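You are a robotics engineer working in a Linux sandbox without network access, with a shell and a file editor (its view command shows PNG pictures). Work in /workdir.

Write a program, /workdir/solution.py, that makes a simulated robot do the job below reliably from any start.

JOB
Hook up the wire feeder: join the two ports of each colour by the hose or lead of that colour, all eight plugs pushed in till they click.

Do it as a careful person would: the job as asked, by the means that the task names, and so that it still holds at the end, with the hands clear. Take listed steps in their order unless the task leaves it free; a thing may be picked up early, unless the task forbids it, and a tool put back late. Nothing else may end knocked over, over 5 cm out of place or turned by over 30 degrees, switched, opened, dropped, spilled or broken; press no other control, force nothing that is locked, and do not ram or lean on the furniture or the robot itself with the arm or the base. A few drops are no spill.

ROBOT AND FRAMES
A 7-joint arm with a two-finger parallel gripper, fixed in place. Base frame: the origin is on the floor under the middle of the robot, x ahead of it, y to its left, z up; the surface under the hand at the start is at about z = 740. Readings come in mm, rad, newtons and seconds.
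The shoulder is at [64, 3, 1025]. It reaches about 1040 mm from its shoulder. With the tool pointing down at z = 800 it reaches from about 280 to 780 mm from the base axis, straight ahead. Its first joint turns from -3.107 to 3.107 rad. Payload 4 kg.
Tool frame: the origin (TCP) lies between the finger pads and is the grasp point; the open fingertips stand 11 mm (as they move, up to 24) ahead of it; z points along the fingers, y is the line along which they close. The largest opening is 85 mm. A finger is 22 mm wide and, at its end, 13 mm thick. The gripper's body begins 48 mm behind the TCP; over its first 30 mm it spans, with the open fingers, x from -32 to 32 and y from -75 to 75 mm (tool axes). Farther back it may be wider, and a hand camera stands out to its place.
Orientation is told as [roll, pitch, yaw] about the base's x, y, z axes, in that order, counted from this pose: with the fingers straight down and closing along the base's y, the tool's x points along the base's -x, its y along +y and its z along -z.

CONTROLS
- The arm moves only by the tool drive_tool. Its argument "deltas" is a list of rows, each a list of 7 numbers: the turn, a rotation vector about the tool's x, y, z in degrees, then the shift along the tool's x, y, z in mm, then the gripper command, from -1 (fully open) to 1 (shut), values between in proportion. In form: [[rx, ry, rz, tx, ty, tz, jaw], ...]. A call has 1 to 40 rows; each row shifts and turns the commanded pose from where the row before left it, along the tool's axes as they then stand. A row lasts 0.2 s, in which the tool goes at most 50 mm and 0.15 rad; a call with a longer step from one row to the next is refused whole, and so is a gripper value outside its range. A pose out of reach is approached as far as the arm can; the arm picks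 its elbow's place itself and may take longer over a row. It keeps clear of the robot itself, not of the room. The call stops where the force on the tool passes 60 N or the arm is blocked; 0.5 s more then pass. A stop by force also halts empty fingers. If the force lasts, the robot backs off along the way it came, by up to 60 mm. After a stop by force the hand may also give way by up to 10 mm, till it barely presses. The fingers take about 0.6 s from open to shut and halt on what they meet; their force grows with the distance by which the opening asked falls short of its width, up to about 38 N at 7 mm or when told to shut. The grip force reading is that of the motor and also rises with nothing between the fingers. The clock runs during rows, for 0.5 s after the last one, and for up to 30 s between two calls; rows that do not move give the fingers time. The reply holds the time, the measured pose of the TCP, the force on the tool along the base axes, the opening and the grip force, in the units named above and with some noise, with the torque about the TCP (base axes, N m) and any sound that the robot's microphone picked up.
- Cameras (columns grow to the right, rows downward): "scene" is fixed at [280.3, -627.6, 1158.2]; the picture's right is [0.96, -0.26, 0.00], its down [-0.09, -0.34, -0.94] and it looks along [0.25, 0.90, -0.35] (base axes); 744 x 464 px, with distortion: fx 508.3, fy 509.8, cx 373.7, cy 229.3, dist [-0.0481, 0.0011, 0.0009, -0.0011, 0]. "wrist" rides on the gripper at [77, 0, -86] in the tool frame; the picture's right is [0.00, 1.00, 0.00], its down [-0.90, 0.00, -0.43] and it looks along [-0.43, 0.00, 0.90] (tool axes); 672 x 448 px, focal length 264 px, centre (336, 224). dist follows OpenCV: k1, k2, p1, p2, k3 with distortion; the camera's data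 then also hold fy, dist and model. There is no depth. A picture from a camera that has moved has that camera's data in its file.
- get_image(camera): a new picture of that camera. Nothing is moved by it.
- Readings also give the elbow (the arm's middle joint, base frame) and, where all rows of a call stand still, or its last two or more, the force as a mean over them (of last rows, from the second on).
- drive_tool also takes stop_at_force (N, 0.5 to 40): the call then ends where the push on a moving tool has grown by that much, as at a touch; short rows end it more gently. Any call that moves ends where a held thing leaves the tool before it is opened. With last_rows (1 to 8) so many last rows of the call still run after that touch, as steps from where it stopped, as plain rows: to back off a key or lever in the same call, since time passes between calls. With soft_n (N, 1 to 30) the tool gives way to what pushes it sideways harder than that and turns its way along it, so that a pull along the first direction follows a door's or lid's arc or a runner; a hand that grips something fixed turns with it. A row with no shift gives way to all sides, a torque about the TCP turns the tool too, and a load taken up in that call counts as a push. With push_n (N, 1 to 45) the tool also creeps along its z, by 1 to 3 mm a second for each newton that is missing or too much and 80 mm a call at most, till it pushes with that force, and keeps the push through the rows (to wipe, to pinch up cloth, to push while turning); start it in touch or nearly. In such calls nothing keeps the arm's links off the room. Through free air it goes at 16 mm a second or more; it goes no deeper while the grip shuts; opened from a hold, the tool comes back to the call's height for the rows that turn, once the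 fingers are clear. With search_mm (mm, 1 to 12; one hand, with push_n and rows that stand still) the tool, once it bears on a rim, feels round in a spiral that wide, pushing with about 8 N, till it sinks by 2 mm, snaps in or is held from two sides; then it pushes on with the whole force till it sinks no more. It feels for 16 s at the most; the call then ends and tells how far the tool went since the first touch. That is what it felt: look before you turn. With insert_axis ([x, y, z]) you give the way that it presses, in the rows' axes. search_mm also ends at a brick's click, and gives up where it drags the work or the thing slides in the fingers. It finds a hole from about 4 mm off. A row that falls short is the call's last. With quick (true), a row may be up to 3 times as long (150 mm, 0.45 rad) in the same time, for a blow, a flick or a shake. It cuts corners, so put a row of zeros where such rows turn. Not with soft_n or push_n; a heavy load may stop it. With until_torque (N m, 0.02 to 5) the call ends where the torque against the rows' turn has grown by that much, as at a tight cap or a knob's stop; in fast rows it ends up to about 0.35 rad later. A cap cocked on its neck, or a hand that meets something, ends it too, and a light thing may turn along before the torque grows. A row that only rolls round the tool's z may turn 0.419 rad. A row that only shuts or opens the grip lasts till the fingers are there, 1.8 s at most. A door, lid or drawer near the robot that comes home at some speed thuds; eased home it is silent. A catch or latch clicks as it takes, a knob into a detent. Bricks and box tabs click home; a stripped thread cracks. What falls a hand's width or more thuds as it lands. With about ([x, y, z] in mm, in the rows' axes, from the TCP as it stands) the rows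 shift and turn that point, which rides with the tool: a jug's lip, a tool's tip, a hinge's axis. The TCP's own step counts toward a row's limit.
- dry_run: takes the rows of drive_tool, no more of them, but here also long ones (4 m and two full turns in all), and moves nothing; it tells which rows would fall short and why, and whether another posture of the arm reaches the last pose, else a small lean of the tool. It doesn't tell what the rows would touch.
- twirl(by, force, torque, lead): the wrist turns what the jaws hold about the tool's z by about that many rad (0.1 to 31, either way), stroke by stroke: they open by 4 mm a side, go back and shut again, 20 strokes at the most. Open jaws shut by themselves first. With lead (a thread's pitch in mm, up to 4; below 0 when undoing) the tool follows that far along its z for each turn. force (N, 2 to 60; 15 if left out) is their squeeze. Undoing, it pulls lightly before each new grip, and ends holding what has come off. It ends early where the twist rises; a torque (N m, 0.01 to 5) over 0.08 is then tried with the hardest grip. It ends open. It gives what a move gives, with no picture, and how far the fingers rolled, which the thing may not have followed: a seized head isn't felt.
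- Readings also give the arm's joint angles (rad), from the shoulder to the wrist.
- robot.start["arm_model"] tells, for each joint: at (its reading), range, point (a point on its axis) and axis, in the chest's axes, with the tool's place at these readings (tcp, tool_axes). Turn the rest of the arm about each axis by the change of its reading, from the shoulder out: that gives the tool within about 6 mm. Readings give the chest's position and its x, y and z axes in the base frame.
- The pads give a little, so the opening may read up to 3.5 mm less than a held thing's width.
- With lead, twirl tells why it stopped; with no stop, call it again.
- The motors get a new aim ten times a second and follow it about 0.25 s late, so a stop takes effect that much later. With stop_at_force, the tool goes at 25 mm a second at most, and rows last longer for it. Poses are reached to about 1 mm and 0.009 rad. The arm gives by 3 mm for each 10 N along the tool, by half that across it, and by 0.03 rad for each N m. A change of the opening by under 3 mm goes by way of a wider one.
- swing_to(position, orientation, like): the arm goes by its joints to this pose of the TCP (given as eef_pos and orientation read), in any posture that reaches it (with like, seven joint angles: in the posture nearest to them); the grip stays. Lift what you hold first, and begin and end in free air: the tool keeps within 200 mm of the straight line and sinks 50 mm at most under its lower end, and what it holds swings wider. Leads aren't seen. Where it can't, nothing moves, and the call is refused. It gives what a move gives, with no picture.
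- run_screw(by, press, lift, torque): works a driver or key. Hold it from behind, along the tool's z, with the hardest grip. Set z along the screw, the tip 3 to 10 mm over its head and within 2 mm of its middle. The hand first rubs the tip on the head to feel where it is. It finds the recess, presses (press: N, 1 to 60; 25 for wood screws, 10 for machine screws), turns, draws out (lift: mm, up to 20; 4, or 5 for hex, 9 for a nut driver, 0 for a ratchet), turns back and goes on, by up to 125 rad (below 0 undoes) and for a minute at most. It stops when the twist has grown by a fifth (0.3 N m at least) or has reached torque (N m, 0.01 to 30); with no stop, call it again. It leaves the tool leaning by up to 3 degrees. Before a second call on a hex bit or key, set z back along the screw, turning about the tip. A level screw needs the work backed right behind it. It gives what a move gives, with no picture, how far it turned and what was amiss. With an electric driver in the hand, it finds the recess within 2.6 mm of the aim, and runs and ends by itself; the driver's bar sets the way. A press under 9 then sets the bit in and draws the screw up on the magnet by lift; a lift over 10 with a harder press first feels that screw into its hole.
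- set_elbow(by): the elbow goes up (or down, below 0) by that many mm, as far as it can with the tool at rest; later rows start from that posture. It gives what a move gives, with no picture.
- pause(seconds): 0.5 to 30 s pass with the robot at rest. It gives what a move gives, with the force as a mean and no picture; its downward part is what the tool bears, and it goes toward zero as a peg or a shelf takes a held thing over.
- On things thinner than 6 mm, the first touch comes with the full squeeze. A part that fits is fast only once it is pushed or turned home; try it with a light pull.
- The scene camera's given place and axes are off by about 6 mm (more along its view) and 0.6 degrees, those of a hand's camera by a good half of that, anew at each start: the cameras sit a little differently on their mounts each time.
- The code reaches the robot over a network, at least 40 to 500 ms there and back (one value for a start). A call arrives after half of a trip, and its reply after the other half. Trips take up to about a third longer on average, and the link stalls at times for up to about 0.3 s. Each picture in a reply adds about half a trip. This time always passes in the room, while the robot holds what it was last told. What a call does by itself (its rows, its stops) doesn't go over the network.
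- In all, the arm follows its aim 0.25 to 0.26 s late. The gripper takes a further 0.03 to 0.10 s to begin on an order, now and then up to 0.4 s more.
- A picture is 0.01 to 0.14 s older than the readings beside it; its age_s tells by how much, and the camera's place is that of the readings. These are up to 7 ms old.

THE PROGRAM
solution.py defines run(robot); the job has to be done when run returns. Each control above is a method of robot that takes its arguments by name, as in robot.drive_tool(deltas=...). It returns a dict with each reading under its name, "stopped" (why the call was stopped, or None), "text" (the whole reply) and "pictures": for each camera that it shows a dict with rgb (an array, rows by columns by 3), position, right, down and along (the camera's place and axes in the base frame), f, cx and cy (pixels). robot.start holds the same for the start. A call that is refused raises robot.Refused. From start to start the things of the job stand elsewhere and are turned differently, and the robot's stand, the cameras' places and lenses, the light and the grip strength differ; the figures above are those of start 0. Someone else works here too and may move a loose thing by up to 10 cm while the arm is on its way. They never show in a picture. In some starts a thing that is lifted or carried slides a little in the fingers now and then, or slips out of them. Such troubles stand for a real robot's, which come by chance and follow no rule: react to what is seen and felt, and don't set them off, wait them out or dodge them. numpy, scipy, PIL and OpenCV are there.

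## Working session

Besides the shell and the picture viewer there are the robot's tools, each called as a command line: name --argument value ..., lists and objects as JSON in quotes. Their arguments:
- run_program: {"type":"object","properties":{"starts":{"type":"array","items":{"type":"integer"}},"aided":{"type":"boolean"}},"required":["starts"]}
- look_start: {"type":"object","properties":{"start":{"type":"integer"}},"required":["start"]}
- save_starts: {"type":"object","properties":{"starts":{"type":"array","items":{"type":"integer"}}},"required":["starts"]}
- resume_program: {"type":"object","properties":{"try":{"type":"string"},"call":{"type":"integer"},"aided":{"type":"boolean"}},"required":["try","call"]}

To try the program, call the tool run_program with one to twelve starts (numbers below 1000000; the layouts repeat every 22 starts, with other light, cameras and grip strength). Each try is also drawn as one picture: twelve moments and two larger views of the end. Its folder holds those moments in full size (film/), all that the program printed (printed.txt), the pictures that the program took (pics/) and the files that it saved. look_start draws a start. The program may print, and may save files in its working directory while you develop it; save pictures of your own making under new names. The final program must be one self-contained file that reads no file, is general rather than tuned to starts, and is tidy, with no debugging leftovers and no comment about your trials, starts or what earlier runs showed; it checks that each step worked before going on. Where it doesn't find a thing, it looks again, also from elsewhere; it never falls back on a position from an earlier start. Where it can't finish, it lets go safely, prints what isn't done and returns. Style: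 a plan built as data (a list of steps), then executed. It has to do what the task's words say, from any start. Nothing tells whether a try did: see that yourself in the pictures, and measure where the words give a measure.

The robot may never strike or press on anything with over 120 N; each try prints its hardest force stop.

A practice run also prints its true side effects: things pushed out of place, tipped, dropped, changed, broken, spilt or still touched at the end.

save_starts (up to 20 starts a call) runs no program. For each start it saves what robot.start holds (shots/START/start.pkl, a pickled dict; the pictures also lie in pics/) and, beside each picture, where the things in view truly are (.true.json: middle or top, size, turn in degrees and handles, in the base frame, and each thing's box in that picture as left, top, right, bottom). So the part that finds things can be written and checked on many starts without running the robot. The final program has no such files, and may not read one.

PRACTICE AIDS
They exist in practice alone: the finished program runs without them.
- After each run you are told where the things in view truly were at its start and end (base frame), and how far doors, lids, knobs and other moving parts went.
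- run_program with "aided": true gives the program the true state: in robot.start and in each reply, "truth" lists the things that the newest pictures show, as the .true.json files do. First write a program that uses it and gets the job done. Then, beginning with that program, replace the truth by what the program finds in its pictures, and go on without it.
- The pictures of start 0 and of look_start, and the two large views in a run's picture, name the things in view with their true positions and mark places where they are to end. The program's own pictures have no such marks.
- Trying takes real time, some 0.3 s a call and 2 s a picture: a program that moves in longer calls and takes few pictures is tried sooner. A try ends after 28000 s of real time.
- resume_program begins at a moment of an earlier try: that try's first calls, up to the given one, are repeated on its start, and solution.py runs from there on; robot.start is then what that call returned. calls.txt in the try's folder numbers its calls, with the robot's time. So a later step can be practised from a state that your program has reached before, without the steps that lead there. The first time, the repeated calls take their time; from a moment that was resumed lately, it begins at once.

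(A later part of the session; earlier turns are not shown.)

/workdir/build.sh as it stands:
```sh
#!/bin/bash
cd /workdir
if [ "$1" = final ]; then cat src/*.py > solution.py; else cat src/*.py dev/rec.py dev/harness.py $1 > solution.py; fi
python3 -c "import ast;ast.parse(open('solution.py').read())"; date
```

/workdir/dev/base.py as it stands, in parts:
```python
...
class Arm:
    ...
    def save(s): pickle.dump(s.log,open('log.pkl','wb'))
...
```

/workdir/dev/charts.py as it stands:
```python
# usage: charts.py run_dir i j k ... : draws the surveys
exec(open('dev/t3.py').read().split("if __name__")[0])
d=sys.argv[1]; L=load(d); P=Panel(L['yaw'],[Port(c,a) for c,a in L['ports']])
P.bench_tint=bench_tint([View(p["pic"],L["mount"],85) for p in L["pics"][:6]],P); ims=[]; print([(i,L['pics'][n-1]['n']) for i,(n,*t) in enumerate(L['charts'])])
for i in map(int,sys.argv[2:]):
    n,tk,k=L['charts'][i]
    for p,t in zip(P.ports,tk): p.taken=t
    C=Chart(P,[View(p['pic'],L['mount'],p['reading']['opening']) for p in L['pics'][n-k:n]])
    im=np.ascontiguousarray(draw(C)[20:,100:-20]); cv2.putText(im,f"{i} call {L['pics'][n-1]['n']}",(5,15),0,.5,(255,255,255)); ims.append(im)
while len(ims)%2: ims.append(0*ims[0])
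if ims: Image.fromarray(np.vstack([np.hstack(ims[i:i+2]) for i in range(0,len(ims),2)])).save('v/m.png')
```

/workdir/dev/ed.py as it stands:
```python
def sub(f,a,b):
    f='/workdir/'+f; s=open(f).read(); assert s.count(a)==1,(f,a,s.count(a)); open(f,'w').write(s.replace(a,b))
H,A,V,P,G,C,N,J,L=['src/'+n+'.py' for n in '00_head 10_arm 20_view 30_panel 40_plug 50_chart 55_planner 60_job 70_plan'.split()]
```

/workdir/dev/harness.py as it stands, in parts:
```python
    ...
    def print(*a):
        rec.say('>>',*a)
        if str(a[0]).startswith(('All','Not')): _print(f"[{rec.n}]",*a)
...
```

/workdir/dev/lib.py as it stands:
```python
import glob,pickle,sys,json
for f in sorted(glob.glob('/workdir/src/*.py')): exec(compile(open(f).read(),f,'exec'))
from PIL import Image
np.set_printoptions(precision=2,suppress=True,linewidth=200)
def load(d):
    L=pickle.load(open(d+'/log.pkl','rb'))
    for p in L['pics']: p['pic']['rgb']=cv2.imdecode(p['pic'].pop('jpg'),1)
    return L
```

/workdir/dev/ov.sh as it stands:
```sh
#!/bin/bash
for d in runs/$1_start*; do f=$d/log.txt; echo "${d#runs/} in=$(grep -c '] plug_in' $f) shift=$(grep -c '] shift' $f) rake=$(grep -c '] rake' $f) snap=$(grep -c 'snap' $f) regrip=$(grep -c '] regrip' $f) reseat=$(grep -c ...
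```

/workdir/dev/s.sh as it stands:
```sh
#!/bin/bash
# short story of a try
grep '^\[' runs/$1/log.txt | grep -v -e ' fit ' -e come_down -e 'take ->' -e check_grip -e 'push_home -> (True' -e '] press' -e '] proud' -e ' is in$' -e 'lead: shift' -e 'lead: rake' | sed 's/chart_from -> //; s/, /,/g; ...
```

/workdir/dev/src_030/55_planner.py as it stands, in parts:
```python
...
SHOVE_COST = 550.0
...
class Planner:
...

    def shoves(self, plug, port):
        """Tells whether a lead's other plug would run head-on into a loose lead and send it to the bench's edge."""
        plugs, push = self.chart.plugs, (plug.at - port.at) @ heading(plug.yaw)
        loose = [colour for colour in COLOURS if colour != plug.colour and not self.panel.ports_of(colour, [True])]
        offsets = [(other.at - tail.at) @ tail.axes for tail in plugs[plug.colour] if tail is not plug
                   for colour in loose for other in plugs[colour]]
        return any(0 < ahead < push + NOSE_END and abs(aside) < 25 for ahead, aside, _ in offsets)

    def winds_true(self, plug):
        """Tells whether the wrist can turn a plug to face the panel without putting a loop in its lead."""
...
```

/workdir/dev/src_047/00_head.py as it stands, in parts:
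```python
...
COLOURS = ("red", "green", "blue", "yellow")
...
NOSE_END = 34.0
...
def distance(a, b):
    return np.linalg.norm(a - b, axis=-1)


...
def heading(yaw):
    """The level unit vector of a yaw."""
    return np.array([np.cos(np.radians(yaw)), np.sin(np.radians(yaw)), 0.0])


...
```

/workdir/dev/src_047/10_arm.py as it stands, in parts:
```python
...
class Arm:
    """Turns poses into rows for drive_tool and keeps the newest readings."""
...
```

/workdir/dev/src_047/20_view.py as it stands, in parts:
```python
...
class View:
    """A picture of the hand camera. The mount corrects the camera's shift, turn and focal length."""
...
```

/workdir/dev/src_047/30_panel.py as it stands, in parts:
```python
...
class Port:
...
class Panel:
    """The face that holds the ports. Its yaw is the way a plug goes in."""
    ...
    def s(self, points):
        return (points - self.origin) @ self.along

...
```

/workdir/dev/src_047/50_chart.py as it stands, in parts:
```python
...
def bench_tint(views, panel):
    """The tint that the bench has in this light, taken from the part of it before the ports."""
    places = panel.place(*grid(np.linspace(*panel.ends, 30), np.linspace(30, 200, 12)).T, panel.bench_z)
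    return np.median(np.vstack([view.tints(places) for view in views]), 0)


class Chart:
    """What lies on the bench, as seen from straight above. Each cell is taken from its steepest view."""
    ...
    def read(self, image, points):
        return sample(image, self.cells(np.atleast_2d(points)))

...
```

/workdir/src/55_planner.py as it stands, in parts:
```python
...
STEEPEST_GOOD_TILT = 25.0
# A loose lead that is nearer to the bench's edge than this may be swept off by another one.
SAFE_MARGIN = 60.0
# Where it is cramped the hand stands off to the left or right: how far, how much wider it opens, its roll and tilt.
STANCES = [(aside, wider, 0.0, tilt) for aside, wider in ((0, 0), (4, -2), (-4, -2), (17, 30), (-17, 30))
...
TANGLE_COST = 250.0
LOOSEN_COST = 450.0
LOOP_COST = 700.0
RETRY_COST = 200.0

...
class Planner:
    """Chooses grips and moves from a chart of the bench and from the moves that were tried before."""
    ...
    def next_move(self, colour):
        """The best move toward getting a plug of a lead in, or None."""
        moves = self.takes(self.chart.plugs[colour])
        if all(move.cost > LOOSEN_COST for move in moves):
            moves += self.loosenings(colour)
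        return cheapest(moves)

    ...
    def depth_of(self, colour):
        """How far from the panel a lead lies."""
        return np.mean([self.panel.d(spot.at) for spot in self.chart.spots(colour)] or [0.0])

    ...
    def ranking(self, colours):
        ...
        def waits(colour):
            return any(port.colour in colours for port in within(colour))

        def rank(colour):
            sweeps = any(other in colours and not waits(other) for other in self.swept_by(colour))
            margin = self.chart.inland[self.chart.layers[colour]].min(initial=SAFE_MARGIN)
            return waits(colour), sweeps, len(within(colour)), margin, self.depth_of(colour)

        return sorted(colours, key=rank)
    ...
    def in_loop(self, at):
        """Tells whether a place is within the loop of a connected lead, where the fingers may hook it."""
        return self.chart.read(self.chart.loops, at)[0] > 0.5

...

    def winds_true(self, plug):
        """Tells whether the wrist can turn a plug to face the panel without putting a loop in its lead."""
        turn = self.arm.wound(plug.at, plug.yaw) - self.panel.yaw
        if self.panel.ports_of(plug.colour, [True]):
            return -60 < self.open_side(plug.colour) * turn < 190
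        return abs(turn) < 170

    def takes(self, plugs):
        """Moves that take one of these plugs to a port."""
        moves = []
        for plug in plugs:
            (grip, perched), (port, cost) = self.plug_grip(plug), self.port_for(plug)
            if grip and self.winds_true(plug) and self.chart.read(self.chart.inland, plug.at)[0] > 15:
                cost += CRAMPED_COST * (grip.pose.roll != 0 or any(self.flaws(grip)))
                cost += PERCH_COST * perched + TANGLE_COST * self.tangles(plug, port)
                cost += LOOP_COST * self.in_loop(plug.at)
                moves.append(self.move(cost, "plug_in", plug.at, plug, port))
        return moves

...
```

```bash
cd /workdir && rm -rf dev/src_049 && cp -r src dev/src_049 && python3 - <<'E'
exec(open('dev/ed.py').read())
sub(N,"# A loose lead that is nearer to the bench's edge than this may be swept off by another one.\nSAFE_MARGIN = 60.0\n",
 "# Within these distances of the bench's edge a loose lead is in great, and in some, danger of being swept off.\nEDGE_ZONES = (40.0, 60.0)\n")
sub(N,"""            margin = self.chart.inland[self.chart.layers[colour]].min(initial=SAFE_MARGIN)
            return waits(colour), sweeps, len(within(colour)), margin, self.depth_of(colour)
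""","""            zone = np.digitize(self.chart.inland[self.chart.layers[colour]].min(initial=np.inf), EDGE_ZONES)
            return waits(colour), sweeps, len(within(colour)), zone, self.depth_of(colour)
""")
sub(N,"LOOSEN_COST = 450.0\n","LOOSEN_COST = 450.0\nSHOVE_COST = 500.0\n")
sub(N,'''    def winds_true(self, plug):''','''    def shoves(self, plug, port):
        """Tells whether the other end of a lead runs into a loose plug as this one is taken along the panel."""
        plugs, by = self.chart.plugs, (self.panel.s(port.at) - self.panel.s(plug.at)) * self.panel.along
        noses = [end.at + NOSE_END * heading(end.yaw) for end in plugs[plug.colour]
                 if end is not plug and heading(end.yaw) @ by > 120]
        return any(distance(np.linspace(nose, nose + by, 20), other.at).min() < 35
                   for nose in noses for colour in COLOURS if colour != plug.colour for other in plugs[colour])

    def winds_true(self, plug):''')
sub(N,"                cost += LOOP_COST * self.in_loop(plug.at)\n","                cost += LOOP_COST * self.in_loop(plug.at) + SHOVE_COST * self.shoves(plug, port)\n")
E
cat > dev/q26.py <<'E'
import os,re
os.environ['OMP_NUM_THREADS']='1'
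exec(open('dev/t3.py').read().split("if __name__")[0])
class R: pass
r=R(); r.start=pickle.load(open(sorted(glob.glob('shots/*/start.pkl'))[0],'rb'))
for d in sys.argv[1:]:
    L=load(d); P=Panel(L['yaw'],[Port(c,a) for c,a in L['ports']]); P.bench_tint=bench_tint([View(p["pic"],L["mount"],85) for p in L["pics"][:6]],P)
    sd=lambda a:(round(float(P.s(a))),round(float(P.d(a))))
    log=open(d+'/log.txt').read(); seen=set()
    for m in re.finditer(r"\[(\d+) \d+s\] plug_in \('(\w+)', \((-?\d+), (-?\d+), [^)]*\), '->', \((-?\d+)",log):
        call,c=int(m[1]),m[2]
        if c in seen: continue
        seen.add(c)
        if abs(int(m[3])-int(m[5]))<110: continue
        n,tk,k=[x for x in L['charts'] if L['pics'][x[0]-1]['n']<=call][-1]
        for p,t in zip(P.ports,tk): p.taken=t
        C=Chart(P,[View(p['pic'],L['mount'],p['reading']['opening']) for p in L['pics'][n-k:n]]); pl=Planner(Arm(r),C,[])
        mv=pl.next_move(c)
        if mv and (mv.action!='plug_in' or abs(sd(mv.at)[0]-int(m[3]))>30 or mv.cost>450):
            print('L%d'%(int(d.split('start')[1])%22),d[5:],c,(m[3],m[4]),'now',mv.action,round(mv.cost),sd(mv.at),'goal',mv.goal is not None and sd(mv.goal),[sd(p.at) for p in C.plugs[c]])
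E
ls -d runs/049_* runs/050_* runs/046_* | xargs -P2 -n6 python3 dev/q26.py | sort -V
```

```text
L2 049_start863524 green ('-388', '13') now plug_in 665 (-388, 13) goal False [(-388, 13), (-76, 26)]
L2 049_start863524 red ('411', '80') now shift 524 (155, 77) goal (108, 173) [(411, 80), (99, 84)]
L4 046_start816688 green ('60', '196') now plug_in 100 (-239, 103) goal False [(-239, 103), (60, 196)]
L4 050_start250364 green ('60', '196') now plug_in 100 (-239, 104) goal False [(60, 196), (-239, 104)]
L9 046_start143471 blue ('425', '216') now plug_in 0 (47, 192) goal False [(425, 216), (47, 192)]
L9 046_start143471 green ('-419', '13') now plug_in 200 (-107, 44) goal False [(-419, 13), (-107, 44)]
L9 050_start153547 green ('-422', '10') now plug_in 200 (-108, 44) goal False [(-422, 10), (-108, 44)]
L15 050_start3557 red ('314', '55') now rake 590 (40, 39) goal False [(1, 33), (314, 55)]
L17 050_start893481 yellow ('-460', '19') now shift 569 (-198, 107) goal (-43, 176) [(-460, 19), (-96, 110)]
L18 046_start347662 red ('407', '-14') now rake 550 (100, 53) goal False [(100, 53), (407, -14)]
L18 049_start266020 red ('407', '-14') now rake 550 (99, 52) goal False [(99, 52), (407, -14)]
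L18 049_start838944 red ('407', '-14') now rake 550 (99, 53) goal False [(99, 53), (407, -14)]
L21 050_start877007 red ('378', '-21') now plug_in 200 (72, 55) goal False [(72, 55), (378, -21)]
```

```bash
cd /workdir && ./build.sh && cat > dev/pick.py <<'E'
import glob,random,sys,time
used={int(d.split('start')[1]) for d in glob.glob('/workdir/runs/*_start*')}
random.seed(time.time()); r=[]
for l in map(int,sys.argv[1:]):
    while True:
        s=random.randrange(1000,999000); s+=(l-s)%22
        if s not in used: used.add(s); r.append(s); break
print(r)
E
python3 dev/pick.py 18 18 2 2 9 9 21 21 4 15 17 16
```

```text
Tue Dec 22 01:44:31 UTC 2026
[39090, 251654, 259646, 760190, 333287, 470083, 990945, 642619, 630810, 184133, 91009, 492574]
```

run_program --starts '[39090,251654,259646,760190,333287,470083,990945,642619,630810,184133,91009,492574]'

```text
start 39090: the program ran to its end; ended at 691 s after 369 calls; force stops 0; side effects: none; picture: runs/051_start39090/film.png
truly, at the start (base frame, mm): red water hose middle [627.0, 449.0, 744.0]; red hose plug middle [666.0, 607.0, 749.0], turned -12.0 degrees; red hose plug middle [597.0, 290.0, 749.0], turned 168.0 degrees; blue water hose middle [511.0, 471.0, 744.0]; blue hose plug middle [521.0, 664.0, 749.0], turned 2.0 degrees; blue hose plug middle [533.0, 279.0, 749.0], turned -178.0 degrees; green gas hose middle [575.0, -6.0, 744.0]; green hose plug middle [571.0, 157.0, 749.0], turned 3.0 degrees; green hose plug middle [588.0, -168.0, 749.0], turned -177.0 degrees; yellow control lead middle [444.0, -7.0, 744.0]; yellow plug middle [502.0, 177.0, 749.0], turned -13.0 degrees; yellow plug middle [418.0, -198.0, 749.0], turned 167.0 degrees
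truly, at the end (base frame, mm): red water hose middle [547.0, 325.0, 769.0]; red hose plug middle [638.0, 365.0, 780.0], turned -90.0 degrees; red hose plug middle [637.0, 287.0, 779.0], turned -90.0 degrees; blue water hose middle [541.0, 326.0, 764.0]; blue hose plug middle [638.0, 424.0, 780.0], turned -89.0 degrees; blue hose plug middle [637.0, 229.0, 780.0], turned -90.0 degrees; green gas hose middle [547.0, 79.0, 767.0]; green hose plug middle [638.0, 113.0, 780.0], turned -90.0 degrees; green hose plug middle [637.0, 40.0, 780.0], turned -90.0 degrees; yellow control lead middle [542.0, 65.0, 770.0]; yellow plug middle [637.0, 170.0, 780.0], turned -89.0 degrees; yellow plug middle [637.0, -40.0, 780.0], turned -90.0 degrees
[369] All eight plugs are in.

start 251654: the program ran to its end; ended at 1015 s after 477 calls; force stops 0; side effects: none; picture: runs/051_start251654/film.png
truly, at the start (base frame, mm): red water hose middle [627.0, 449.0, 744.0]; red hose plug middle [666.0, 607.0, 749.0], turned -12.0 degrees; red hose plug middle [597.0, 290.0, 749.0], turned 168.0 degrees; blue water hose middle [511.0, 471.0, 744.0]; blue hose plug middle [521.0, 664.0, 749.0], turned 2.0 degrees; blue hose plug middle [533.0, 279.0, 749.0], turned -178.0 degrees; green gas hose middle [575.0, -6.0, 744.0]; green hose plug middle [571.0, 157.0, 749.0], turned 3.0 degrees; green hose plug middle [588.0, -168.0, 749.0], turned -177.0 degrees; yellow control lead middle [444.0, -7.0, 744.0]; yellow plug middle [502.0, 177.0, 749.0], turned -13.0 degrees; yellow plug middle [418.0, -198.0, 749.0], turned 167.0 degrees
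truly, at the end (base frame, mm): red water hose middle [546.0, 325.0, 778.0]; red hose plug middle [638.0, 365.0, 780.0], turned 90.0 degrees; red hose plug middle [637.0, 287.0, 780.0], turned 91.0 degrees; blue water hose middle [541.0, 326.0, 766.0]; blue hose plug middle [638.0, 425.0, 780.0], turned -90.0 degrees; blue hose plug middle [638.0, 229.0, 780.0], turned -90.0 degrees; green gas hose middle [547.0, 79.0, 768.0]; green hose plug middle [637.0, 113.0, 780.0], turned -90.0 degrees; green hose plug middle [638.0, 40.0, 780.0], turned -90.0 degrees; yellow control lead middle [543.0, 66.0, 770.0]; yellow plug middle [638.0, 171.0, 780.0], turned -90.0 degrees; yellow plug middle [637.0, -40.0, 780.0], turned -90.0 degrees
[477] All eight plugs are in.

start 259646: the program ran to its end; ended at 725 s after 357 calls; force stops 0; side effects: none; picture: runs/051_start259646/film.png
truly, at the start (base frame, mm): red water hose middle [593.0, 437.0, 744.0]; red hose plug middle [576.0, 598.0, 749.0], turned 8.0 degrees; red hose plug middle [620.0, 276.0, 749.0], turned -172.0 degrees; blue water hose middle [502.0, 466.0, 744.0]; blue hose plug middle [489.0, 659.0, 749.0], turned 9.0 degrees; blue hose plug middle [547.0, 278.0, 749.0], turned -171.0 degrees; green gas hose middle [628.0, -33.0, 744.0]; green hose plug middle [625.0, 129.0, 749.0], turned 2.0 degrees; green hose plug middle [639.0, -196.0, 749.0], turned -178.0 degrees; yellow control lead middle [430.0, -36.0, 744.0]; yellow plug middle [461.0, 155.0, 749.0], turned -5.0 degrees; yellow plug middle [430.0, -229.0, 749.0], turned 175.0 degrees
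truly, at the end (base frame, mm): red water hose middle [547.0, 325.0, 771.0]; red hose plug middle [638.0, 365.0, 780.0], turned -90.0 degrees; red hose plug middle [637.0, 287.0, 779.0], turned -90.0 degrees; blue water hose middle [541.0, 326.0, 767.0]; blue hose plug middle [638.0, 425.0, 780.0], turned -89.0 degrees; blue hose plug middle [638.0, 229.0, 780.0], turned -90.0 degrees; green gas hose middle [547.0, 78.0, 768.0]; green hose plug middle [638.0, 113.0, 780.0], turned -90.0 degrees; green hose plug middle [637.0, 40.0, 780.0], turned -90.0 degrees; yellow control lead middle [542.0, 65.0, 771.0]; yellow plug middle [637.0, 170.0, 780.0], turned -89.0 degrees; yellow plug middle [637.0, -40.0, 780.0], turned -90.0 degrees
[357] All eight plugs are in.

start 760190: the program ran to its end; ended at 963 s after 436 calls; force stops 0; side effects: none; picture: runs/051_start760190/film.png
truly, at the start (base frame, mm): red water hose middle [593.0, 437.0, 744.0]; red hose plug middle [576.0, 598.0, 749.0], turned 8.0 degrees; red hose plug middle [620.0, 276.0, 749.0], turned -172.0 degrees; blue water hose middle [502.0, 466.0, 744.0]; blue hose plug middle [489.0, 659.0, 749.0], turned 9.0 degrees; blue hose plug middle [547.0, 278.0, 749.0], turned -171.0 degrees; green gas hose middle [628.0, -33.0, 744.0]; green hose plug middle [625.0, 129.0, 749.0], turned 2.0 degrees; green hose plug middle [639.0, -196.0, 749.0], turned -178.0 degrees; yellow control lead middle [430.0, -36.0, 744.0]; yellow plug middle [461.0, 155.0, 749.0], turned -5.0 degrees; yellow plug middle [430.0, -229.0, 749.0], turned 175.0 degrees
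truly, at the end (base frame, mm): red water hose middle [547.0, 325.0, 770.0]; red hose plug middle [638.0, 365.0, 780.0], turned -90.0 degrees; red hose plug middle [637.0, 287.0, 779.0], turned -90.0 degrees; blue water hose middle [541.0, 325.0, 764.0]; blue hose plug middle [638.0, 425.0, 780.0], turned -90.0 degrees; blue hose plug middle [638.0, 229.0, 780.0], turned -90.0 degrees; green gas hose middle [547.0, 78.0, 768.0]; green hose plug middle [638.0, 113.0, 780.0], turned -90.0 degrees; green hose plug middle [637.0, 39.0, 780.0], turned -90.0 degrees; yellow control lead middle [542.0, 65.0, 771.0]; yellow plug middle [637.0, 170.0, 780.0], turned -89.0 degrees; yellow plug middle [637.0, -40.0, 780.0], turned -90.0 degrees
[436] All eight plugs are in.

start 333287: the program ran to its end; ended at 780 s after 411 calls; force stops 0; side effects: none; picture: runs/051_start333287/film.png
truly, at the start (base frame, mm): red water hose middle [577.0, 449.0, 744.0]; red hose plug middle [574.0, 612.0, 749.0], turned 3.0 degrees; red hose plug middle [589.0, 287.0, 749.0], turned -177.0 degrees; blue water hose middle [474.0, 436.0, 744.0]; blue hose plug middle [435.0, 625.0, 749.0], turned 17.0 degrees; blue hose plug middle [544.0, 256.0, 749.0], turned -164.0 degrees; green gas hose middle [620.0, -65.0, 744.0]; green hose plug middle [608.0, 97.0, 749.0], turned 6.0 degrees; green hose plug middle [641.0, -226.0, 749.0], turned -174.0 degrees; yellow control lead middle [472.0, 80.0, 744.0]; yellow plug middle [436.0, 270.0, 749.0], turned 16.0 degrees; yellow plug middle [539.0, -101.0, 749.0], turned -164.0 degrees
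truly, at the end (base frame, mm): red water hose middle [547.0, 325.0, 772.0]; red hose plug middle [638.0, 365.0, 780.0], turned -90.0 degrees; red hose plug middle [637.0, 287.0, 780.0], turned -90.0 degrees; blue water hose middle [541.0, 327.0, 767.0]; blue hose plug middle [638.0, 425.0, 780.0], turned -90.0 degrees; blue hose plug middle [637.0, 229.0, 780.0], turned -91.0 degrees; green gas hose middle [547.0, 78.0, 767.0]; green hose plug middle [637.0, 113.0, 780.0], turned -90.0 degrees; green hose plug middle [637.0, 40.0, 780.0], turned -90.0 degrees; yellow control lead middle [542.0, 64.0, 770.0]; yellow plug middle [637.0, 170.0, 780.0], turned -89.0 degrees; yellow plug middle [637.0, -40.0, 780.0], turned -90.0 degrees
[411] All eight plugs are in.

start 470083: the program ran to its end; ended at 868 s after 383 calls; force stops 0; side effects: none; picture: runs/051_start470083/film.png
truly, at the start (base frame, mm): red water hose middle [577.0, 449.0, 744.0]; red hose plug middle [574.0, 612.0, 749.0], turned 3.0 degrees; red hose plug middle [589.0, 287.0, 749.0], turned -177.0 degrees; blue water hose middle [474.0, 436.0, 744.0]; blue hose plug middle [435.0, 625.0, 749.0], turned 17.0 degrees; blue hose plug middle [544.0, 256.0, 749.0], turned -163.0 degrees; green gas hose middle [620.0, -65.0, 744.0]; green hose plug middle [608.0, 97.0, 749.0], turned 6.0 degrees; green hose plug middle [641.0, -226.0, 749.0], turned -174.0 degrees; yellow control lead middle [472.0, 80.0, 744.0]; yellow plug middle [436.0, 270.0, 749.0], turned 16.0 degrees; yellow plug middle [540.0, -101.0, 749.0], turned -164.0 degrees
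truly, at the end (base frame, mm): red water hose middle [547.0, 326.0, 772.0]; red hose plug middle [637.0, 365.0, 780.0], turned -90.0 degrees; red hose plug middle [637.0, 287.0, 780.0], turned -90.0 degrees; blue water hose middle [540.0, 327.0, 768.0]; blue hose plug middle [637.0, 425.0, 780.0], turned -89.0 degrees; blue hose plug middle [637.0, 229.0, 780.0], turned -91.0 degrees; green gas hose middle [547.0, 79.0, 767.0]; green hose plug middle [637.0, 113.0, 780.0], turned -91.0 degrees; green hose plug middle [637.0, 40.0, 780.0], turned -90.0 degrees; yellow control lead middle [542.0, 66.0, 770.0]; yellow plug middle [637.0, 171.0, 780.0], turned -89.0 degrees; yellow plug middle [637.0, -40.0, 780.0], turned -90.0 degrees
[383] All eight plugs are in.

start 990945: the program ran to its end; ended at 725 s after 352 calls; force stops 0; side effects: none; picture: runs/051_start990945/film.png
truly, at the start (base frame, mm): red water hose middle [358.0, 461.0, 744.0]; red hose plug middle [278.0, 602.0, 749.0], turned 31.0 degrees; red hose plug middle [446.0, 324.0, 749.0], turned -149.0 degrees; blue water hose middle [273.0, 317.0, 744.0]; blue hose plug middle [146.0, 462.0, 749.0], turned 46.0 degrees; blue hose plug middle [423.0, 195.0, 749.0], turned -134.0 degrees; green gas hose middle [633.0, 147.0, 744.0]; green hose plug middle [506.0, 249.0, 749.0], turned 53.0 degrees; green hose plug middle [765.0, 52.0, 749.0], turned -127.0 degrees; yellow control lead middle [566.0, 2.0, 744.0]; yellow plug middle [411.0, 118.0, 749.0], turned 58.0 degrees; yellow plug middle [737.0, -86.0, 749.0], turned -122.0 degrees
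truly, at the end (base frame, mm): red water hose middle [369.0, 334.0, 773.0]; red hose plug middle [405.0, 426.0, 780.0], turned -45.0 degrees; red hose plug middle [460.0, 371.0, 780.0], turned -45.0 degrees; blue water hose middle [362.0, 331.0, 767.0]; blue hose plug middle [362.0, 468.0, 780.0], turned -45.0 degrees; blue hose plug middle [500.0, 330.0, 780.0], turned -46.0 degrees; green gas hose middle [542.0, 160.0, 768.0]; green hose plug middle [583.0, 248.0, 780.0], turned -46.0 degrees; green hose plug middle [634.0, 196.0, 780.0], turned -45.0 degrees; yellow control lead middle [549.0, 147.0, 771.0]; yellow plug middle [542.0, 289.0, 780.0], turned -44.0 degrees; yellow plug middle [691.0, 140.0, 780.0], turned -46.0 degrees
[352] All eight plugs are in.

start 642619: the program ran to its end; ended at 665 s after 306 calls; force stops 0; side effects: none; picture: runs/051_start642619/film.png
truly, at the start (base frame, mm): red water hose middle [358.0, 461.0, 744.0]; red hose plug middle [278.0, 602.0, 749.0], turned 31.0 degrees; red hose plug middle [446.0, 324.0, 749.0], turned -149.0 degrees; blue water hose middle [273.0, 317.0, 744.0]; blue hose plug middle [146.0, 462.0, 749.0], turned 46.0 degrees; blue hose plug middle [423.0, 195.0, 749.0], turned -134.0 degrees; green gas hose middle [633.0, 147.0, 744.0]; green hose plug middle [506.0, 249.0, 749.0], turned 53.0 degrees; green hose plug middle [765.0, 52.0, 749.0], turned -127.0 degrees; yellow control lead middle [566.0, 2.0, 744.0]; yellow plug middle [411.0, 118.0, 749.0], turned 58.0 degrees; yellow plug middle [737.0, -87.0, 749.0], turned -122.0 degrees
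truly, at the end (base frame, mm): red water hose middle [369.0, 334.0, 772.0]; red hose plug middle [405.0, 426.0, 780.0], turned -45.0 degrees; red hose plug middle [460.0, 371.0, 780.0], turned -45.0 degrees; blue water hose middle [362.0, 332.0, 767.0]; blue hose plug middle [362.0, 468.0, 780.0], turned -45.0 degrees; blue hose plug middle [500.0, 330.0, 780.0], turned -46.0 degrees; green gas hose middle [543.0, 159.0, 768.0]; green hose plug middle [583.0, 248.0, 780.0], turned -45.0 degrees; green hose plug middle [635.0, 196.0, 780.0], turned -45.0 degrees; yellow control lead middle [549.0, 147.0, 771.0]; yellow plug middle [542.0, 289.0, 780.0], turned -44.0 degrees; yellow plug middle [691.0, 140.0, 780.0], turned -45.0 degrees
[306] All eight plugs are in.

start 630810: the program ran to its end; ended at 623 s after 300 calls; force stops 0; side effects: none; picture: runs/051_start630810/film.png
truly, at the start (base frame, mm): red water hose middle [553.0, 362.0, 744.0]; red hose plug middle [540.0, 524.0, 749.0], turned 6.0 degrees; red hose plug middle [576.0, 201.0, 749.0], turned -174.0 degrees; blue water hose middle [473.0, 448.0, 744.0]; blue hose plug middle [464.0, 641.0, 749.0], turned 7.0 degrees; blue hose plug middle [513.0, 259.0, 749.0], turned -173.0 degrees; green gas hose middle [498.0, 109.0, 744.0]; green hose plug middle [454.0, 265.0, 749.0], turned 17.0 degrees; green hose plug middle [550.0, -45.0, 749.0], turned -163.0 degrees; yellow control lead middle [498.0, -62.0, 744.0]; yellow plug middle [469.0, 129.0, 749.0], turned 14.0 degrees; yellow plug middle [559.0, -245.0, 749.0], turned -166.0 degrees
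truly, at the end (base frame, mm): red water hose middle [547.0, 325.0, 772.0]; red hose plug middle [637.0, 365.0, 780.0], turned -90.0 degrees; red hose plug middle [637.0, 287.0, 780.0], turned -89.0 degrees; blue water hose middle [541.0, 327.0, 768.0]; blue hose plug middle [637.0, 425.0, 780.0], turned -90.0 degrees; blue hose plug middle [637.0, 229.0, 780.0], turned -91.0 degrees; green gas hose middle [547.0, 78.0, 768.0]; green hose plug middle [637.0, 113.0, 780.0], turned -90.0 degrees; green hose plug middle [637.0, 40.0, 780.0], turned -89.0 degrees; yellow control lead middle [542.0, 66.0, 770.0]; yellow plug middle [637.0, 171.0, 780.0], turned -90.0 degrees; yellow plug middle [637.0, -40.0, 780.0], turned -90.0 degrees
[300] All eight plugs are in.

start 184133: the program ran to its end; ended at 1492 s after 693 calls; force stops 0; side effects: none; picture: runs/051_start184133/film.png
truly, at the start (base frame, mm): red water hose middle [602.0, 356.0, 744.0]; red hose plug middle [596.0, 518.0, 749.0], turned 4.0 degrees; red hose plug middle [618.0, 194.0, 749.0], turned -176.0 degrees; blue water hose middle [457.0, 348.0, 744.0]; blue hose plug middle [476.0, 541.0, 749.0], turned -1.0 degrees; blue hose plug middle [471.0, 156.0, 749.0], turned 179.0 degrees; green gas hose middle [597.0, -48.0, 744.0]; green hose plug middle [619.0, 113.0, 749.0], turned -6.0 degrees; green hose plug middle [583.0, -210.0, 749.0], turned 174.0 degrees; yellow control lead middle [514.0, 24.0, 744.0]; yellow plug middle [549.0, 214.0, 749.0], turned -5.0 degrees; yellow plug middle [512.0, -169.0, 749.0], turned 174.0 degrees
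truly, at the end (base frame, mm): red water hose middle [547.0, 327.0, 771.0]; red hose plug middle [638.0, 365.0, 780.0], turned -91.0 degrees; red hose plug middle [638.0, 287.0, 780.0], turned -90.0 degrees; blue water hose middle [541.0, 327.0, 768.0]; blue hose plug middle [638.0, 425.0, 780.0], turned -89.0 degrees; blue hose plug middle [637.0, 229.0, 780.0], turned -91.0 degrees; green gas hose middle [548.0, 69.0, 765.0]; green hose plug middle [638.0, 113.0, 780.0], turned -90.0 degrees; green hose plug middle [637.0, 40.0, 780.0], turned -90.0 degrees; yellow control lead middle [542.0, 61.0, 770.0]; yellow plug middle [637.0, 170.0, 780.0], turned -89.0 degrees; yellow plug middle [637.0, -40.0, 780.0], turned -91.0 degrees
[693] All eight plugs are in.

start 91009: the program ran to its end; ended at 728 s after 331 calls; force stops 0; side effects: none; picture: runs/051_start91009/film.png
truly, at the start (base frame, mm): red water hose middle [342.0, 478.0, 744.0]; red hose plug middle [237.0, 602.0, 749.0], turned 42.0 degrees; red hose plug middle [453.0, 359.0, 749.0], turned -138.0 degrees; blue water hose middle [286.0, 417.0, 744.0]; blue hose plug middle [180.0, 578.0, 749.0], turned 38.0 degrees; blue hose plug middle [418.0, 275.0, 749.0], turned -142.0 degrees; green gas hose middle [511.0, 127.0, 744.0]; green hose plug middle [378.0, 219.0, 749.0], turned 57.0 degrees; green hose plug middle [650.0, 42.0, 749.0], turned -123.0 degrees; yellow control lead middle [673.0, 64.0, 744.0]; yellow plug middle [517.0, 178.0, 749.0], turned 59.0 degrees; yellow plug middle [846.0, -22.0, 749.0], turned -121.0 degrees
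truly, at the end (base frame, mm): red water hose middle [369.0, 333.0, 774.0]; red hose plug middle [405.0, 426.0, 780.0], turned -45.0 degrees; red hose plug middle [460.0, 371.0, 780.0], turned -44.0 degrees; blue water hose middle [364.0, 331.0, 761.0]; blue hose plug middle [362.0, 468.0, 779.0], turned -46.0 degrees; blue hose plug middle [501.0, 330.0, 780.0], turned -46.0 degrees; green gas hose middle [548.0, 155.0, 772.0]; green hose plug middle [583.0, 248.0, 780.0], turned -46.0 degrees; green hose plug middle [635.0, 196.0, 780.0], turned -44.0 degrees; yellow control lead middle [547.0, 147.0, 776.0]; yellow plug middle [542.0, 289.0, 780.0], turned 135.0 degrees; yellow plug middle [691.0, 140.0, 780.0], turned 135.0 degrees
[331] All eight plugs are in.

start 492574: the program ran to its end; ended at 620 s after 295 calls; force stops 0; side effects: none; picture: runs/051_start492574/film.png
truly, at the start (base frame, mm): red water hose middle [347.0, 406.0, 744.0]; red hose plug middle [227.0, 516.0, 749.0], turned 49.0 degrees; red hose plug middle [473.0, 303.0, 749.0], turned -131.0 degrees; blue water hose middle [251.0, 271.0, 744.0]; blue hose plug middle [100.0, 391.0, 749.0], turned 57.0 degrees; blue hose plug middle [421.0, 179.0, 749.0], turned -124.0 degrees; green gas hose middle [643.0, 120.0, 744.0]; green hose plug middle [522.0, 230.0, 749.0], turned 49.0 degrees; green hose plug middle [768.0, 18.0, 749.0], turned -131.0 degrees; yellow control lead middle [446.0, 40.0, 744.0]; yellow plug middle [334.0, 197.0, 749.0], turned 40.0 degrees; yellow plug middle [583.0, -97.0, 749.0], turned -140.0 degrees
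truly, at the end (base frame, mm): red water hose middle [369.0, 334.0, 772.0]; red hose plug middle [405.0, 426.0, 780.0], turned -45.0 degrees; red hose plug middle [460.0, 371.0, 780.0], turned -45.0 degrees; blue water hose middle [363.0, 331.0, 767.0]; blue hose plug middle [362.0, 469.0, 780.0], turned -45.0 degrees; blue hose plug middle [500.0, 330.0, 780.0], turned -46.0 degrees; green gas hose middle [543.0, 159.0, 768.0]; green hose plug middle [583.0, 248.0, 780.0], turned -45.0 degrees; green hose plug middle [635.0, 196.0, 780.0], turned -45.0 degrees; yellow control lead middle [549.0, 147.0, 771.0]; yellow plug middle [542.0, 289.0, 780.0], turned -44.0 degrees; yellow plug middle [691.0, 140.0, 780.0], turned -45.0 degrees
[295] All eight plugs are in.
```

```bash
cd /workdir && dev/ov.sh 051 | sed 's/proud=.*//'
```

```text
051_start184133 in=10 shift=18 rake=1 snap=8 regrip=1 reseat=1 thud=0 
      [160 354s] >> connect: the hand or the lead has snagged
      [180 399s] >> connect: the hand or the lead has snagged
      [201 443s] >> connect: the hand or the lead has snagged
      [224 489s] >> connect: the hand or the lead has snagged
      [246 536s] >> connect: the hand or the lead has snagged
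      [308 665s] >> connect: the hand or the lead has snagged
      [440 940s] >> connect: the hand or the lead has snagged
      [503 1070s] >> connect: the fingers do not hold the yellow plug by its barrel
051_start251654 in=8 shift=9 rake=2 snap=8 regrip=1 reseat=0 thud=0 
      [48 101s] >> connect: the red hose does not lie as it was charted
      [70 149s] >> connect: the hand or the lead has snagged
      [208 442s] >> connect: the red lead does not come to lie where its plug can be gripped
051_start259646 in=9 shift=3 rake=0 snap=8 regrip=0 reseat=1 thud=0 
      [58 119s] >> RESCUE red plug_in 200 (612, 106, 749.2)
      [142 292s] >> connect: the fingers do not hold the red plug by its barrel
051_start333287 in=10 shift=4 rake=1 snap=8 regrip=0 reseat=1 thud=0 
      [36 76s] >> connect: something is under the fingers beside the green plug
      [53 101s] >> connect: something is under the fingers beside the green plug
051_start39090 in=10 shift=3 rake=0 snap=8 regrip=1 reseat=1 thud=0 
      [251 477s] >> connect: something is under the fingers beside the blue plug
      [297 562s] >> connect: something is under the fingers beside the blue plug
051_start470083 in=10 shift=4 rake=1 snap=8 regrip=1 reseat=0 thud=0 
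      [33 78s] >> connect: something is under the fingers beside the green plug
      [52 111s] >> connect: something is under the fingers beside the green plug
051_start492574 in=8 shift=2 rake=0 snap=8 regrip=0 reseat=0 thud=0 
051_start630810 in=8 shift=2 rake=0 snap=8 regrip=1 reseat=0 thud=0 
051_start642619 in=8 shift=2 rake=0 snap=8 regrip=1 reseat=0 thud=0 
051_start760190 in=13 shift=6 rake=0 snap=8 regrip=0 reseat=0 thud=0 
      [122 294s] >> connect: the red plug does not lie as it was charted
      [131 308s] >> RESCUE red shift 542 (25, 298, 748.6)
      [283 645s] >> connect: something is under the fingers beside the blue plug
      [349 784s] >> connect: the blue plug does not lie as it was charted
      [363 809s] >> connect: the blue plug does not lie as it was charted
      [377 834s] >> connect: the blue plug does not lie as it was charted
051_start91009 in=8 shift=4 rake=0 snap=8 regrip=0 reseat=0 thud=0 
051_start990945 in=9 shift=3 rake=0 snap=8 regrip=2 reseat=0 thud=0 
      [64 130s] >> connect: the fingers do not hold the red plug by its barrel
```

```bash
cd /workdir && dev/s.sh 051_start184133 44 | grep -v -E 'order|measure|hold' | cut -c1-140; python3 dev/charts.py runs/051_start184133 0 1 2 3 4 5 6 7 >/dev/null; python3 -c "
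from PIL import Image
im=Image.open('v/m.png'); im.resize((im.width*2//3,im.height*2//3),Image.LANCZOS).save('v/m.png')"
```

```text
[27 60s] r[(2,34,-84),(314,55,90)] g[(-92,34,78),(-403,69,-96)] b[(337,176,90),(-37,180,-90)] y[(-362,139,-90),(7,104,84)]
[27 60s] rake ((38,39,743),(38,22,766))
[45 97s] r[(-62,61,-72),(240,139,102)] g[(-92,35,84),(-403,69,-96)] b[(337,177,90),(-37,181,-90)] y[(-362,140,-96),(7,104,84)]
[45 97s] plug_in ('red',(240,139,748),'->',(166,0,779))
[73 156s] r[(-68,92,-78)] g[(-92,32,78),(-403,68,-96)] b[(-37,181,-90),(337,177,90)] y[(-362,141,-96),(13,132,90)]
[73 156s] plug_in ('red',(-68,92,748),'->',(88,0,779))
[101 217s] g[(-93,33,78),(-403,65,-90)] b[(336,177,90),(-37,182,-90)] y[(-362,138,-90),(13,134,90)]
[101 217s] plug_in ('green',(-403,65,748),'->',(-159,0,779))
[130 284s] g[(64,158,90)] b[(-39,181,-90),(337,177,90)] y[(-308,140,-90),(64,178,102)]
[130 284s] shift ('green',(-101,136,765),131,22.0,'->',(-120,157,765),140)
[152 329s] g[(39,159,84)] b[(336,177,90),(-37,184,-90)] y[(-311,139,-90),(60,179,102)]
[152 329s] shift ('green',(-128,142,765),144,22.0,'->',(-96,138,765),109)
[160 354s] >> connect: the hand or the lead has snagged
[172 376s] g[(41,161,90)] b[(337,177,90),(-38,184,-90)] y[(-312,139,-90),(61,180,102)]
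[172 376s] shift ('green',(-130,143,765),130,22.0,'->',(-97,138,765),109)
[180 399s] >> connect: the hand or the lead has snagged
[192 420s] g[(43,160,90)] b[(-38,186,-90),(337,177,90)] y[(59,180,102),(-312,141,-90)]
[192 420s] shift ('green',(-130,143,765),125,22.0,'->',(-106,145,765),122)
[201 443s] >> connect: the hand or the lead has snagged
[213 464s] g[(44,161,90)] b[(337,177,90),(-39,186,-96)] y[(60,181,102),(-312,139,-90)]
[213 464s] shift ('green',(-131,142,765),125,22.0,'->',(-107,144,765),122)
[224 489s] >> connect: the hand or the lead has snagged
[236 511s] g[(44,162,90)] b[(337,177,90),(-38,187,-96)] y[(61,183,102),(-312,139,-90)]
[236 511s] shift ('green',(-128,144,765),124,22.0,'->',(-104,146,765),121)
[246 536s] >> connect: the hand or the lead has snagged
[258 557s] g[(44,163,90)] b[(-39,189,-90),(335,177,90)] y[(61,183,102),(-311,139,-90)]
[258 557s] shift ('green',(-127,144,765),122,22.0,'->',(-104,146,765),121)
[279 600s] g[(52,162,96)] b[(337,177,90),(-39,190,-96)] y[(61,182,102),(-312,141,-90)]
[279 600s] shift ('green',(-105,147,766),114,20.0,'->',(-80,144,766),95)
[299 641s] g[(48,155,90)] b[(337,177,90),(-38,189,-90)] y[(61,181,102),(-313,139,-90)]
[299 641s] shift ('green',(-131,140,765),125,22.0,'->',(-109,142,765),124)
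[308 665s] >> connect: the hand or the lead has snagged
[320 685s] g[(48,162,96)] b[(336,178,90),(-38,189,-90)] y[(61,183,102),(-312,139,-90)]
[320 685s] plug_in ('yellow',(-312,139,748),'->',(-239,0,779))
```

View /workdir/v/m.png

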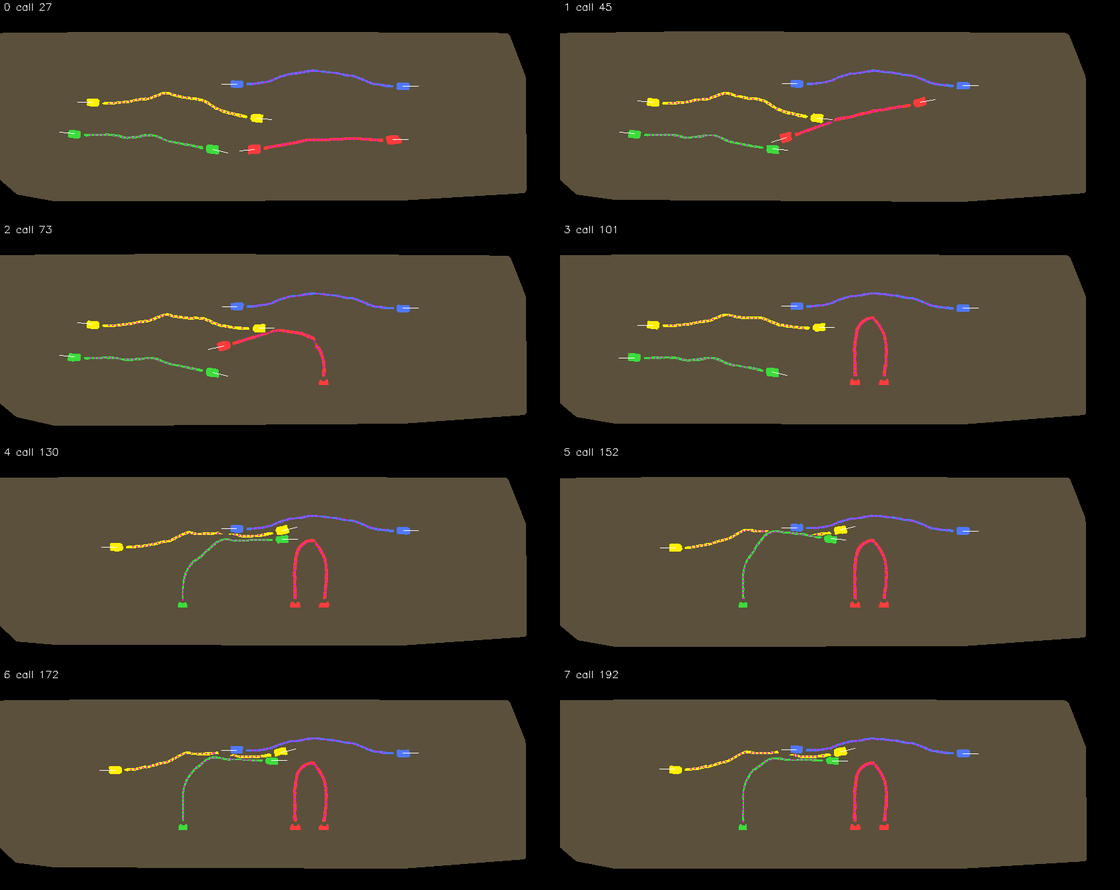

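```bash
cd /workdir && python3 - <<'E'
exec(open('dev/ed.py').read())
s=open(N).read(); a=s.index('    def shoves(self'); b=s.index('    def winds_true(self')
open(N,'w').write(s[:a]+s[b:])
sub(N,"SHOVE_COST = 500.0\n",""); sub(N," + SHOVE_COST * self.shoves(plug, port)","")
E
diff dev/src_049/55_planner.py src/55_planner.py; grep -E '^\[' runs/051_start760190/log.txt | awk -F'[][ ]' '($2>=112 && $2<=132) || ($2>=335 && $2<=400)' | grep -v -e come_down -e hold -e press | cut -c1-150 | head -40; grep -n "def wound" -A14 src/10_arm.py; grep -n "def points_true" -A8 src/40_plug.py
```

```text
12,13c12,13
< # A loose lead that is nearer to the bench's edge than this may be swept off by another one.
< SAFE_MARGIN = 60.0
---
> # Within these distances of the bench's edge a loose lead is in great, and in some, danger of being swept off.
> EDGE_ZONES = (40.0, 60.0)
115,116c115,116
<             margin = self.chart.inland[self.chart.layers[colour]].min(initial=SAFE_MARGIN)
<             return waits(colour), sweeps, len(within(colour)), margin, self.depth_of(colour)
---
>             zone = np.digitize(self.chart.inland[self.chart.layers[colour]].min(initial=np.inf), EDGE_ZONES)
>             return waits(colour), sweeps, len(within(colour)), zone, self.depth_of(colour)
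[120 288s] chart_from -> r[(42, 253, -120), (321, 78, 60)] b[(455, 165, 96), (87, 106, -78)] y[(-422, 222, -96), (-49, 196, 84)]
[120 288s] plug_in ('red', (321, 78, 748.6), '->', (166, 0, 779.6))
[122 294s] fit 1 (321, 78, 748.6) 0.0 0.0 err None
[122 294s] >> connect: the red plug does not lie as it was charted
[131 308s] chart_from -> r[(258, 74, 42), (30, 289, -132)] b[(457, 165, 96), (87, 107, -78)] y[(-422, 221, -96), (-49, 197, 84)]
[131 308s] >> RESCUE red shift 542 (25, 298, 748.6)
[131 308s] shift ('red', (58, 265, 765.6), 48, 22.0, '->', (54, 159, 765.6), 75)
[345 776s] chart_from -> b[(-7, 258, -114)]
[345 776s] plug_in ('blue', (-7, 258, 748.6), '->', (30, 0, 779.6))
[347 782s] fit 1 (-7, 258, 748.4) -2.2 1.0 err None
[349 784s] fit 2 (-7, 258, 747.6) -1.6 0.99 err None
[349 784s] >> connect: the blue plug does not lie as it was charted
[359 801s] chart_from -> b[(-8, 258, -114)]
[359 801s] plug_in ('blue', (-8, 258, 748.6), '->', (30, 0, 779.6))
[361 807s] fit 1 (-7, 258, 748.4) -2.1 1.0 err None
[363 809s] fit 2 (-7, 258, 748.7) -2.3 0.98 err None
[363 809s] >> connect: the blue plug does not lie as it was charted
[373 826s] chart_from -> b[(-7, 258, -114)]
[373 826s] plug_in ('blue', (-7, 258, 748.6), '->', (30, 0, 779.6))
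[375 832s] fit 1 (-7, 258, 748.0) -2.1 1.0 err None
[377 834s] fit 2 (-7, 258, 748.8) -2.8 0.99 err None
[377 834s] >> connect: the blue plug does not lie as it was charted
[387 851s] chart_from -> b[(-7, 258, -114)]
[387 851s] shift ('blue', (30, 241, 765.6), 69, 22.0, '->', (-11, 215, 765.6), 70)
122:    def wound(self, at, yaw):
123-        """A yaw as the wrist has to be wound for it at a place."""
124-        middle = yaw_of(at - self.shoulder) + np.mean(WINDING)
125-        return middle + wrap(yaw - middle)
126-
127-    def still(self, count=1):
128-        return [[0.0] * 6 + [self.jaw]] * count
129-
130-    def rows(self, poses):
131-        at, axes, rows = self.aim_at, self.aim_axes, []
132-        for pose in poses:
133-            turn = Rotation.from_matrix(axes.T @ pose.axes).as_rotvec(degrees=True)
134-            rows.append([float(value) for value in (*turn, *(axes.T @ (pose.at - at)), self.jaw)])
135-            at, axes = pose.at, pose.axes
136-        return rows
72:def points_true(view, plug):
73-    """Tells whether the black boot of a plug is behind its barrel and the bright nose before it."""
74-    marks = [plug.at + grid(way * np.array([17, 19, 21]), (-1, 1), (3,)) @ plug.axes.T for way in (-1, 1)]
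75-    boot, nose = (sample(view.value, view.project(points)).mean() for points in marks)
76-    return boot < 0.7 * nose
77-
78-
79-def seated_plug(panel, port, proud=0.0):
80-    return Plug(port.colour, port.at - (SEATED_D + proud) * panel.inward, panel.yaw, 0.0)
```

```bash
cd /workdir && for r in 051_start259646 050_start153547; do dev/s.sh $r 8 | grep -E ' r\[' | cut -c1-120; done; python3 - <<'E'
exec(open('dev/lib.py').read())
ims=[]
for d in ('runs/051_start259646','runs/050_start153547'):
    L=load(d); n=L['charts'][1][0]; p=max(L['pics'][n-4:n],key=lambda p:p['pic']['position'][1]); ims.append(p['pic']['rgb'])
Image.fromarray(np.hstack(ims)).save('v/m.png')
import pickle
for f in sorted(glob.glob('dev/hist/*.pkl')):
    H=pickle.load(open(f,'rb')); s=int(H['run'].split('start')[1])
    if s%22 in (2,9): print(H['run'],s%22,[[tuple(round(v) for v in q[:2]) for q in c['plugs']['red']] for c in H['charts'][:3]])
E
```

```text
[27 54s] r[(394,76,96),(84,32,-78)] g[(-389,13,-84),(-76,26,90)] b[(455,163,96),(86,106,-78)] y[(-421,221,-96),(-51,191,
[58 119s] r[(302,41,-72),(607,104,102)] g[(66,84,66)] b[(456,163,96),(87,106,-78)] y[(-422,221,-96),(-50,192,84)]
[27 58s] r[(408,78,90),(96,63,-84)] g[(-422,10,-84),(-108,44,96)] b[(421,217,108),(64,110,-72)] y[(-294,114,-72),(64,214
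[55 125s] r[(294,86,-90),(606,72,84)] g[(62,69,60)] b[(423,216,108),(64,109,-72)] y[(-293,114,-72),(65,215,108)]
040_start398 2 [[(396, 75), (85, 33)], [(395, 75), (84, 32)], [(395, 76), (84, 32)]]
040_start405 9 [[(408, 78), (96, 63)], [(103, 91), (411, 22)], [(147, 91), (457, 17)]]
041_start232307 9 [[(408, 77), (95, 63)], [(409, 79), (95, 72)], [(486, 80), (171, 99)]]
043_start304174 2 [[(395, 77), (85, 33)], [(297, 50), (605, 86)], [(295, 66), (606, 93)]]
046_start143471 9 [[(409, 78), (96, 64)], [(413, 78), (100, 94)], [(413, 78), (101, 95)]]
047_start336741 9 [[(97, 63), (408, 78)], [(409, 79), (97, 65)], [(409, 79), (96, 66)]]
048_start638310 2 [[(395, 76), (84, 33)], [(395, 76), (86, 32)], [(396, 76), (85, 32)]]
```

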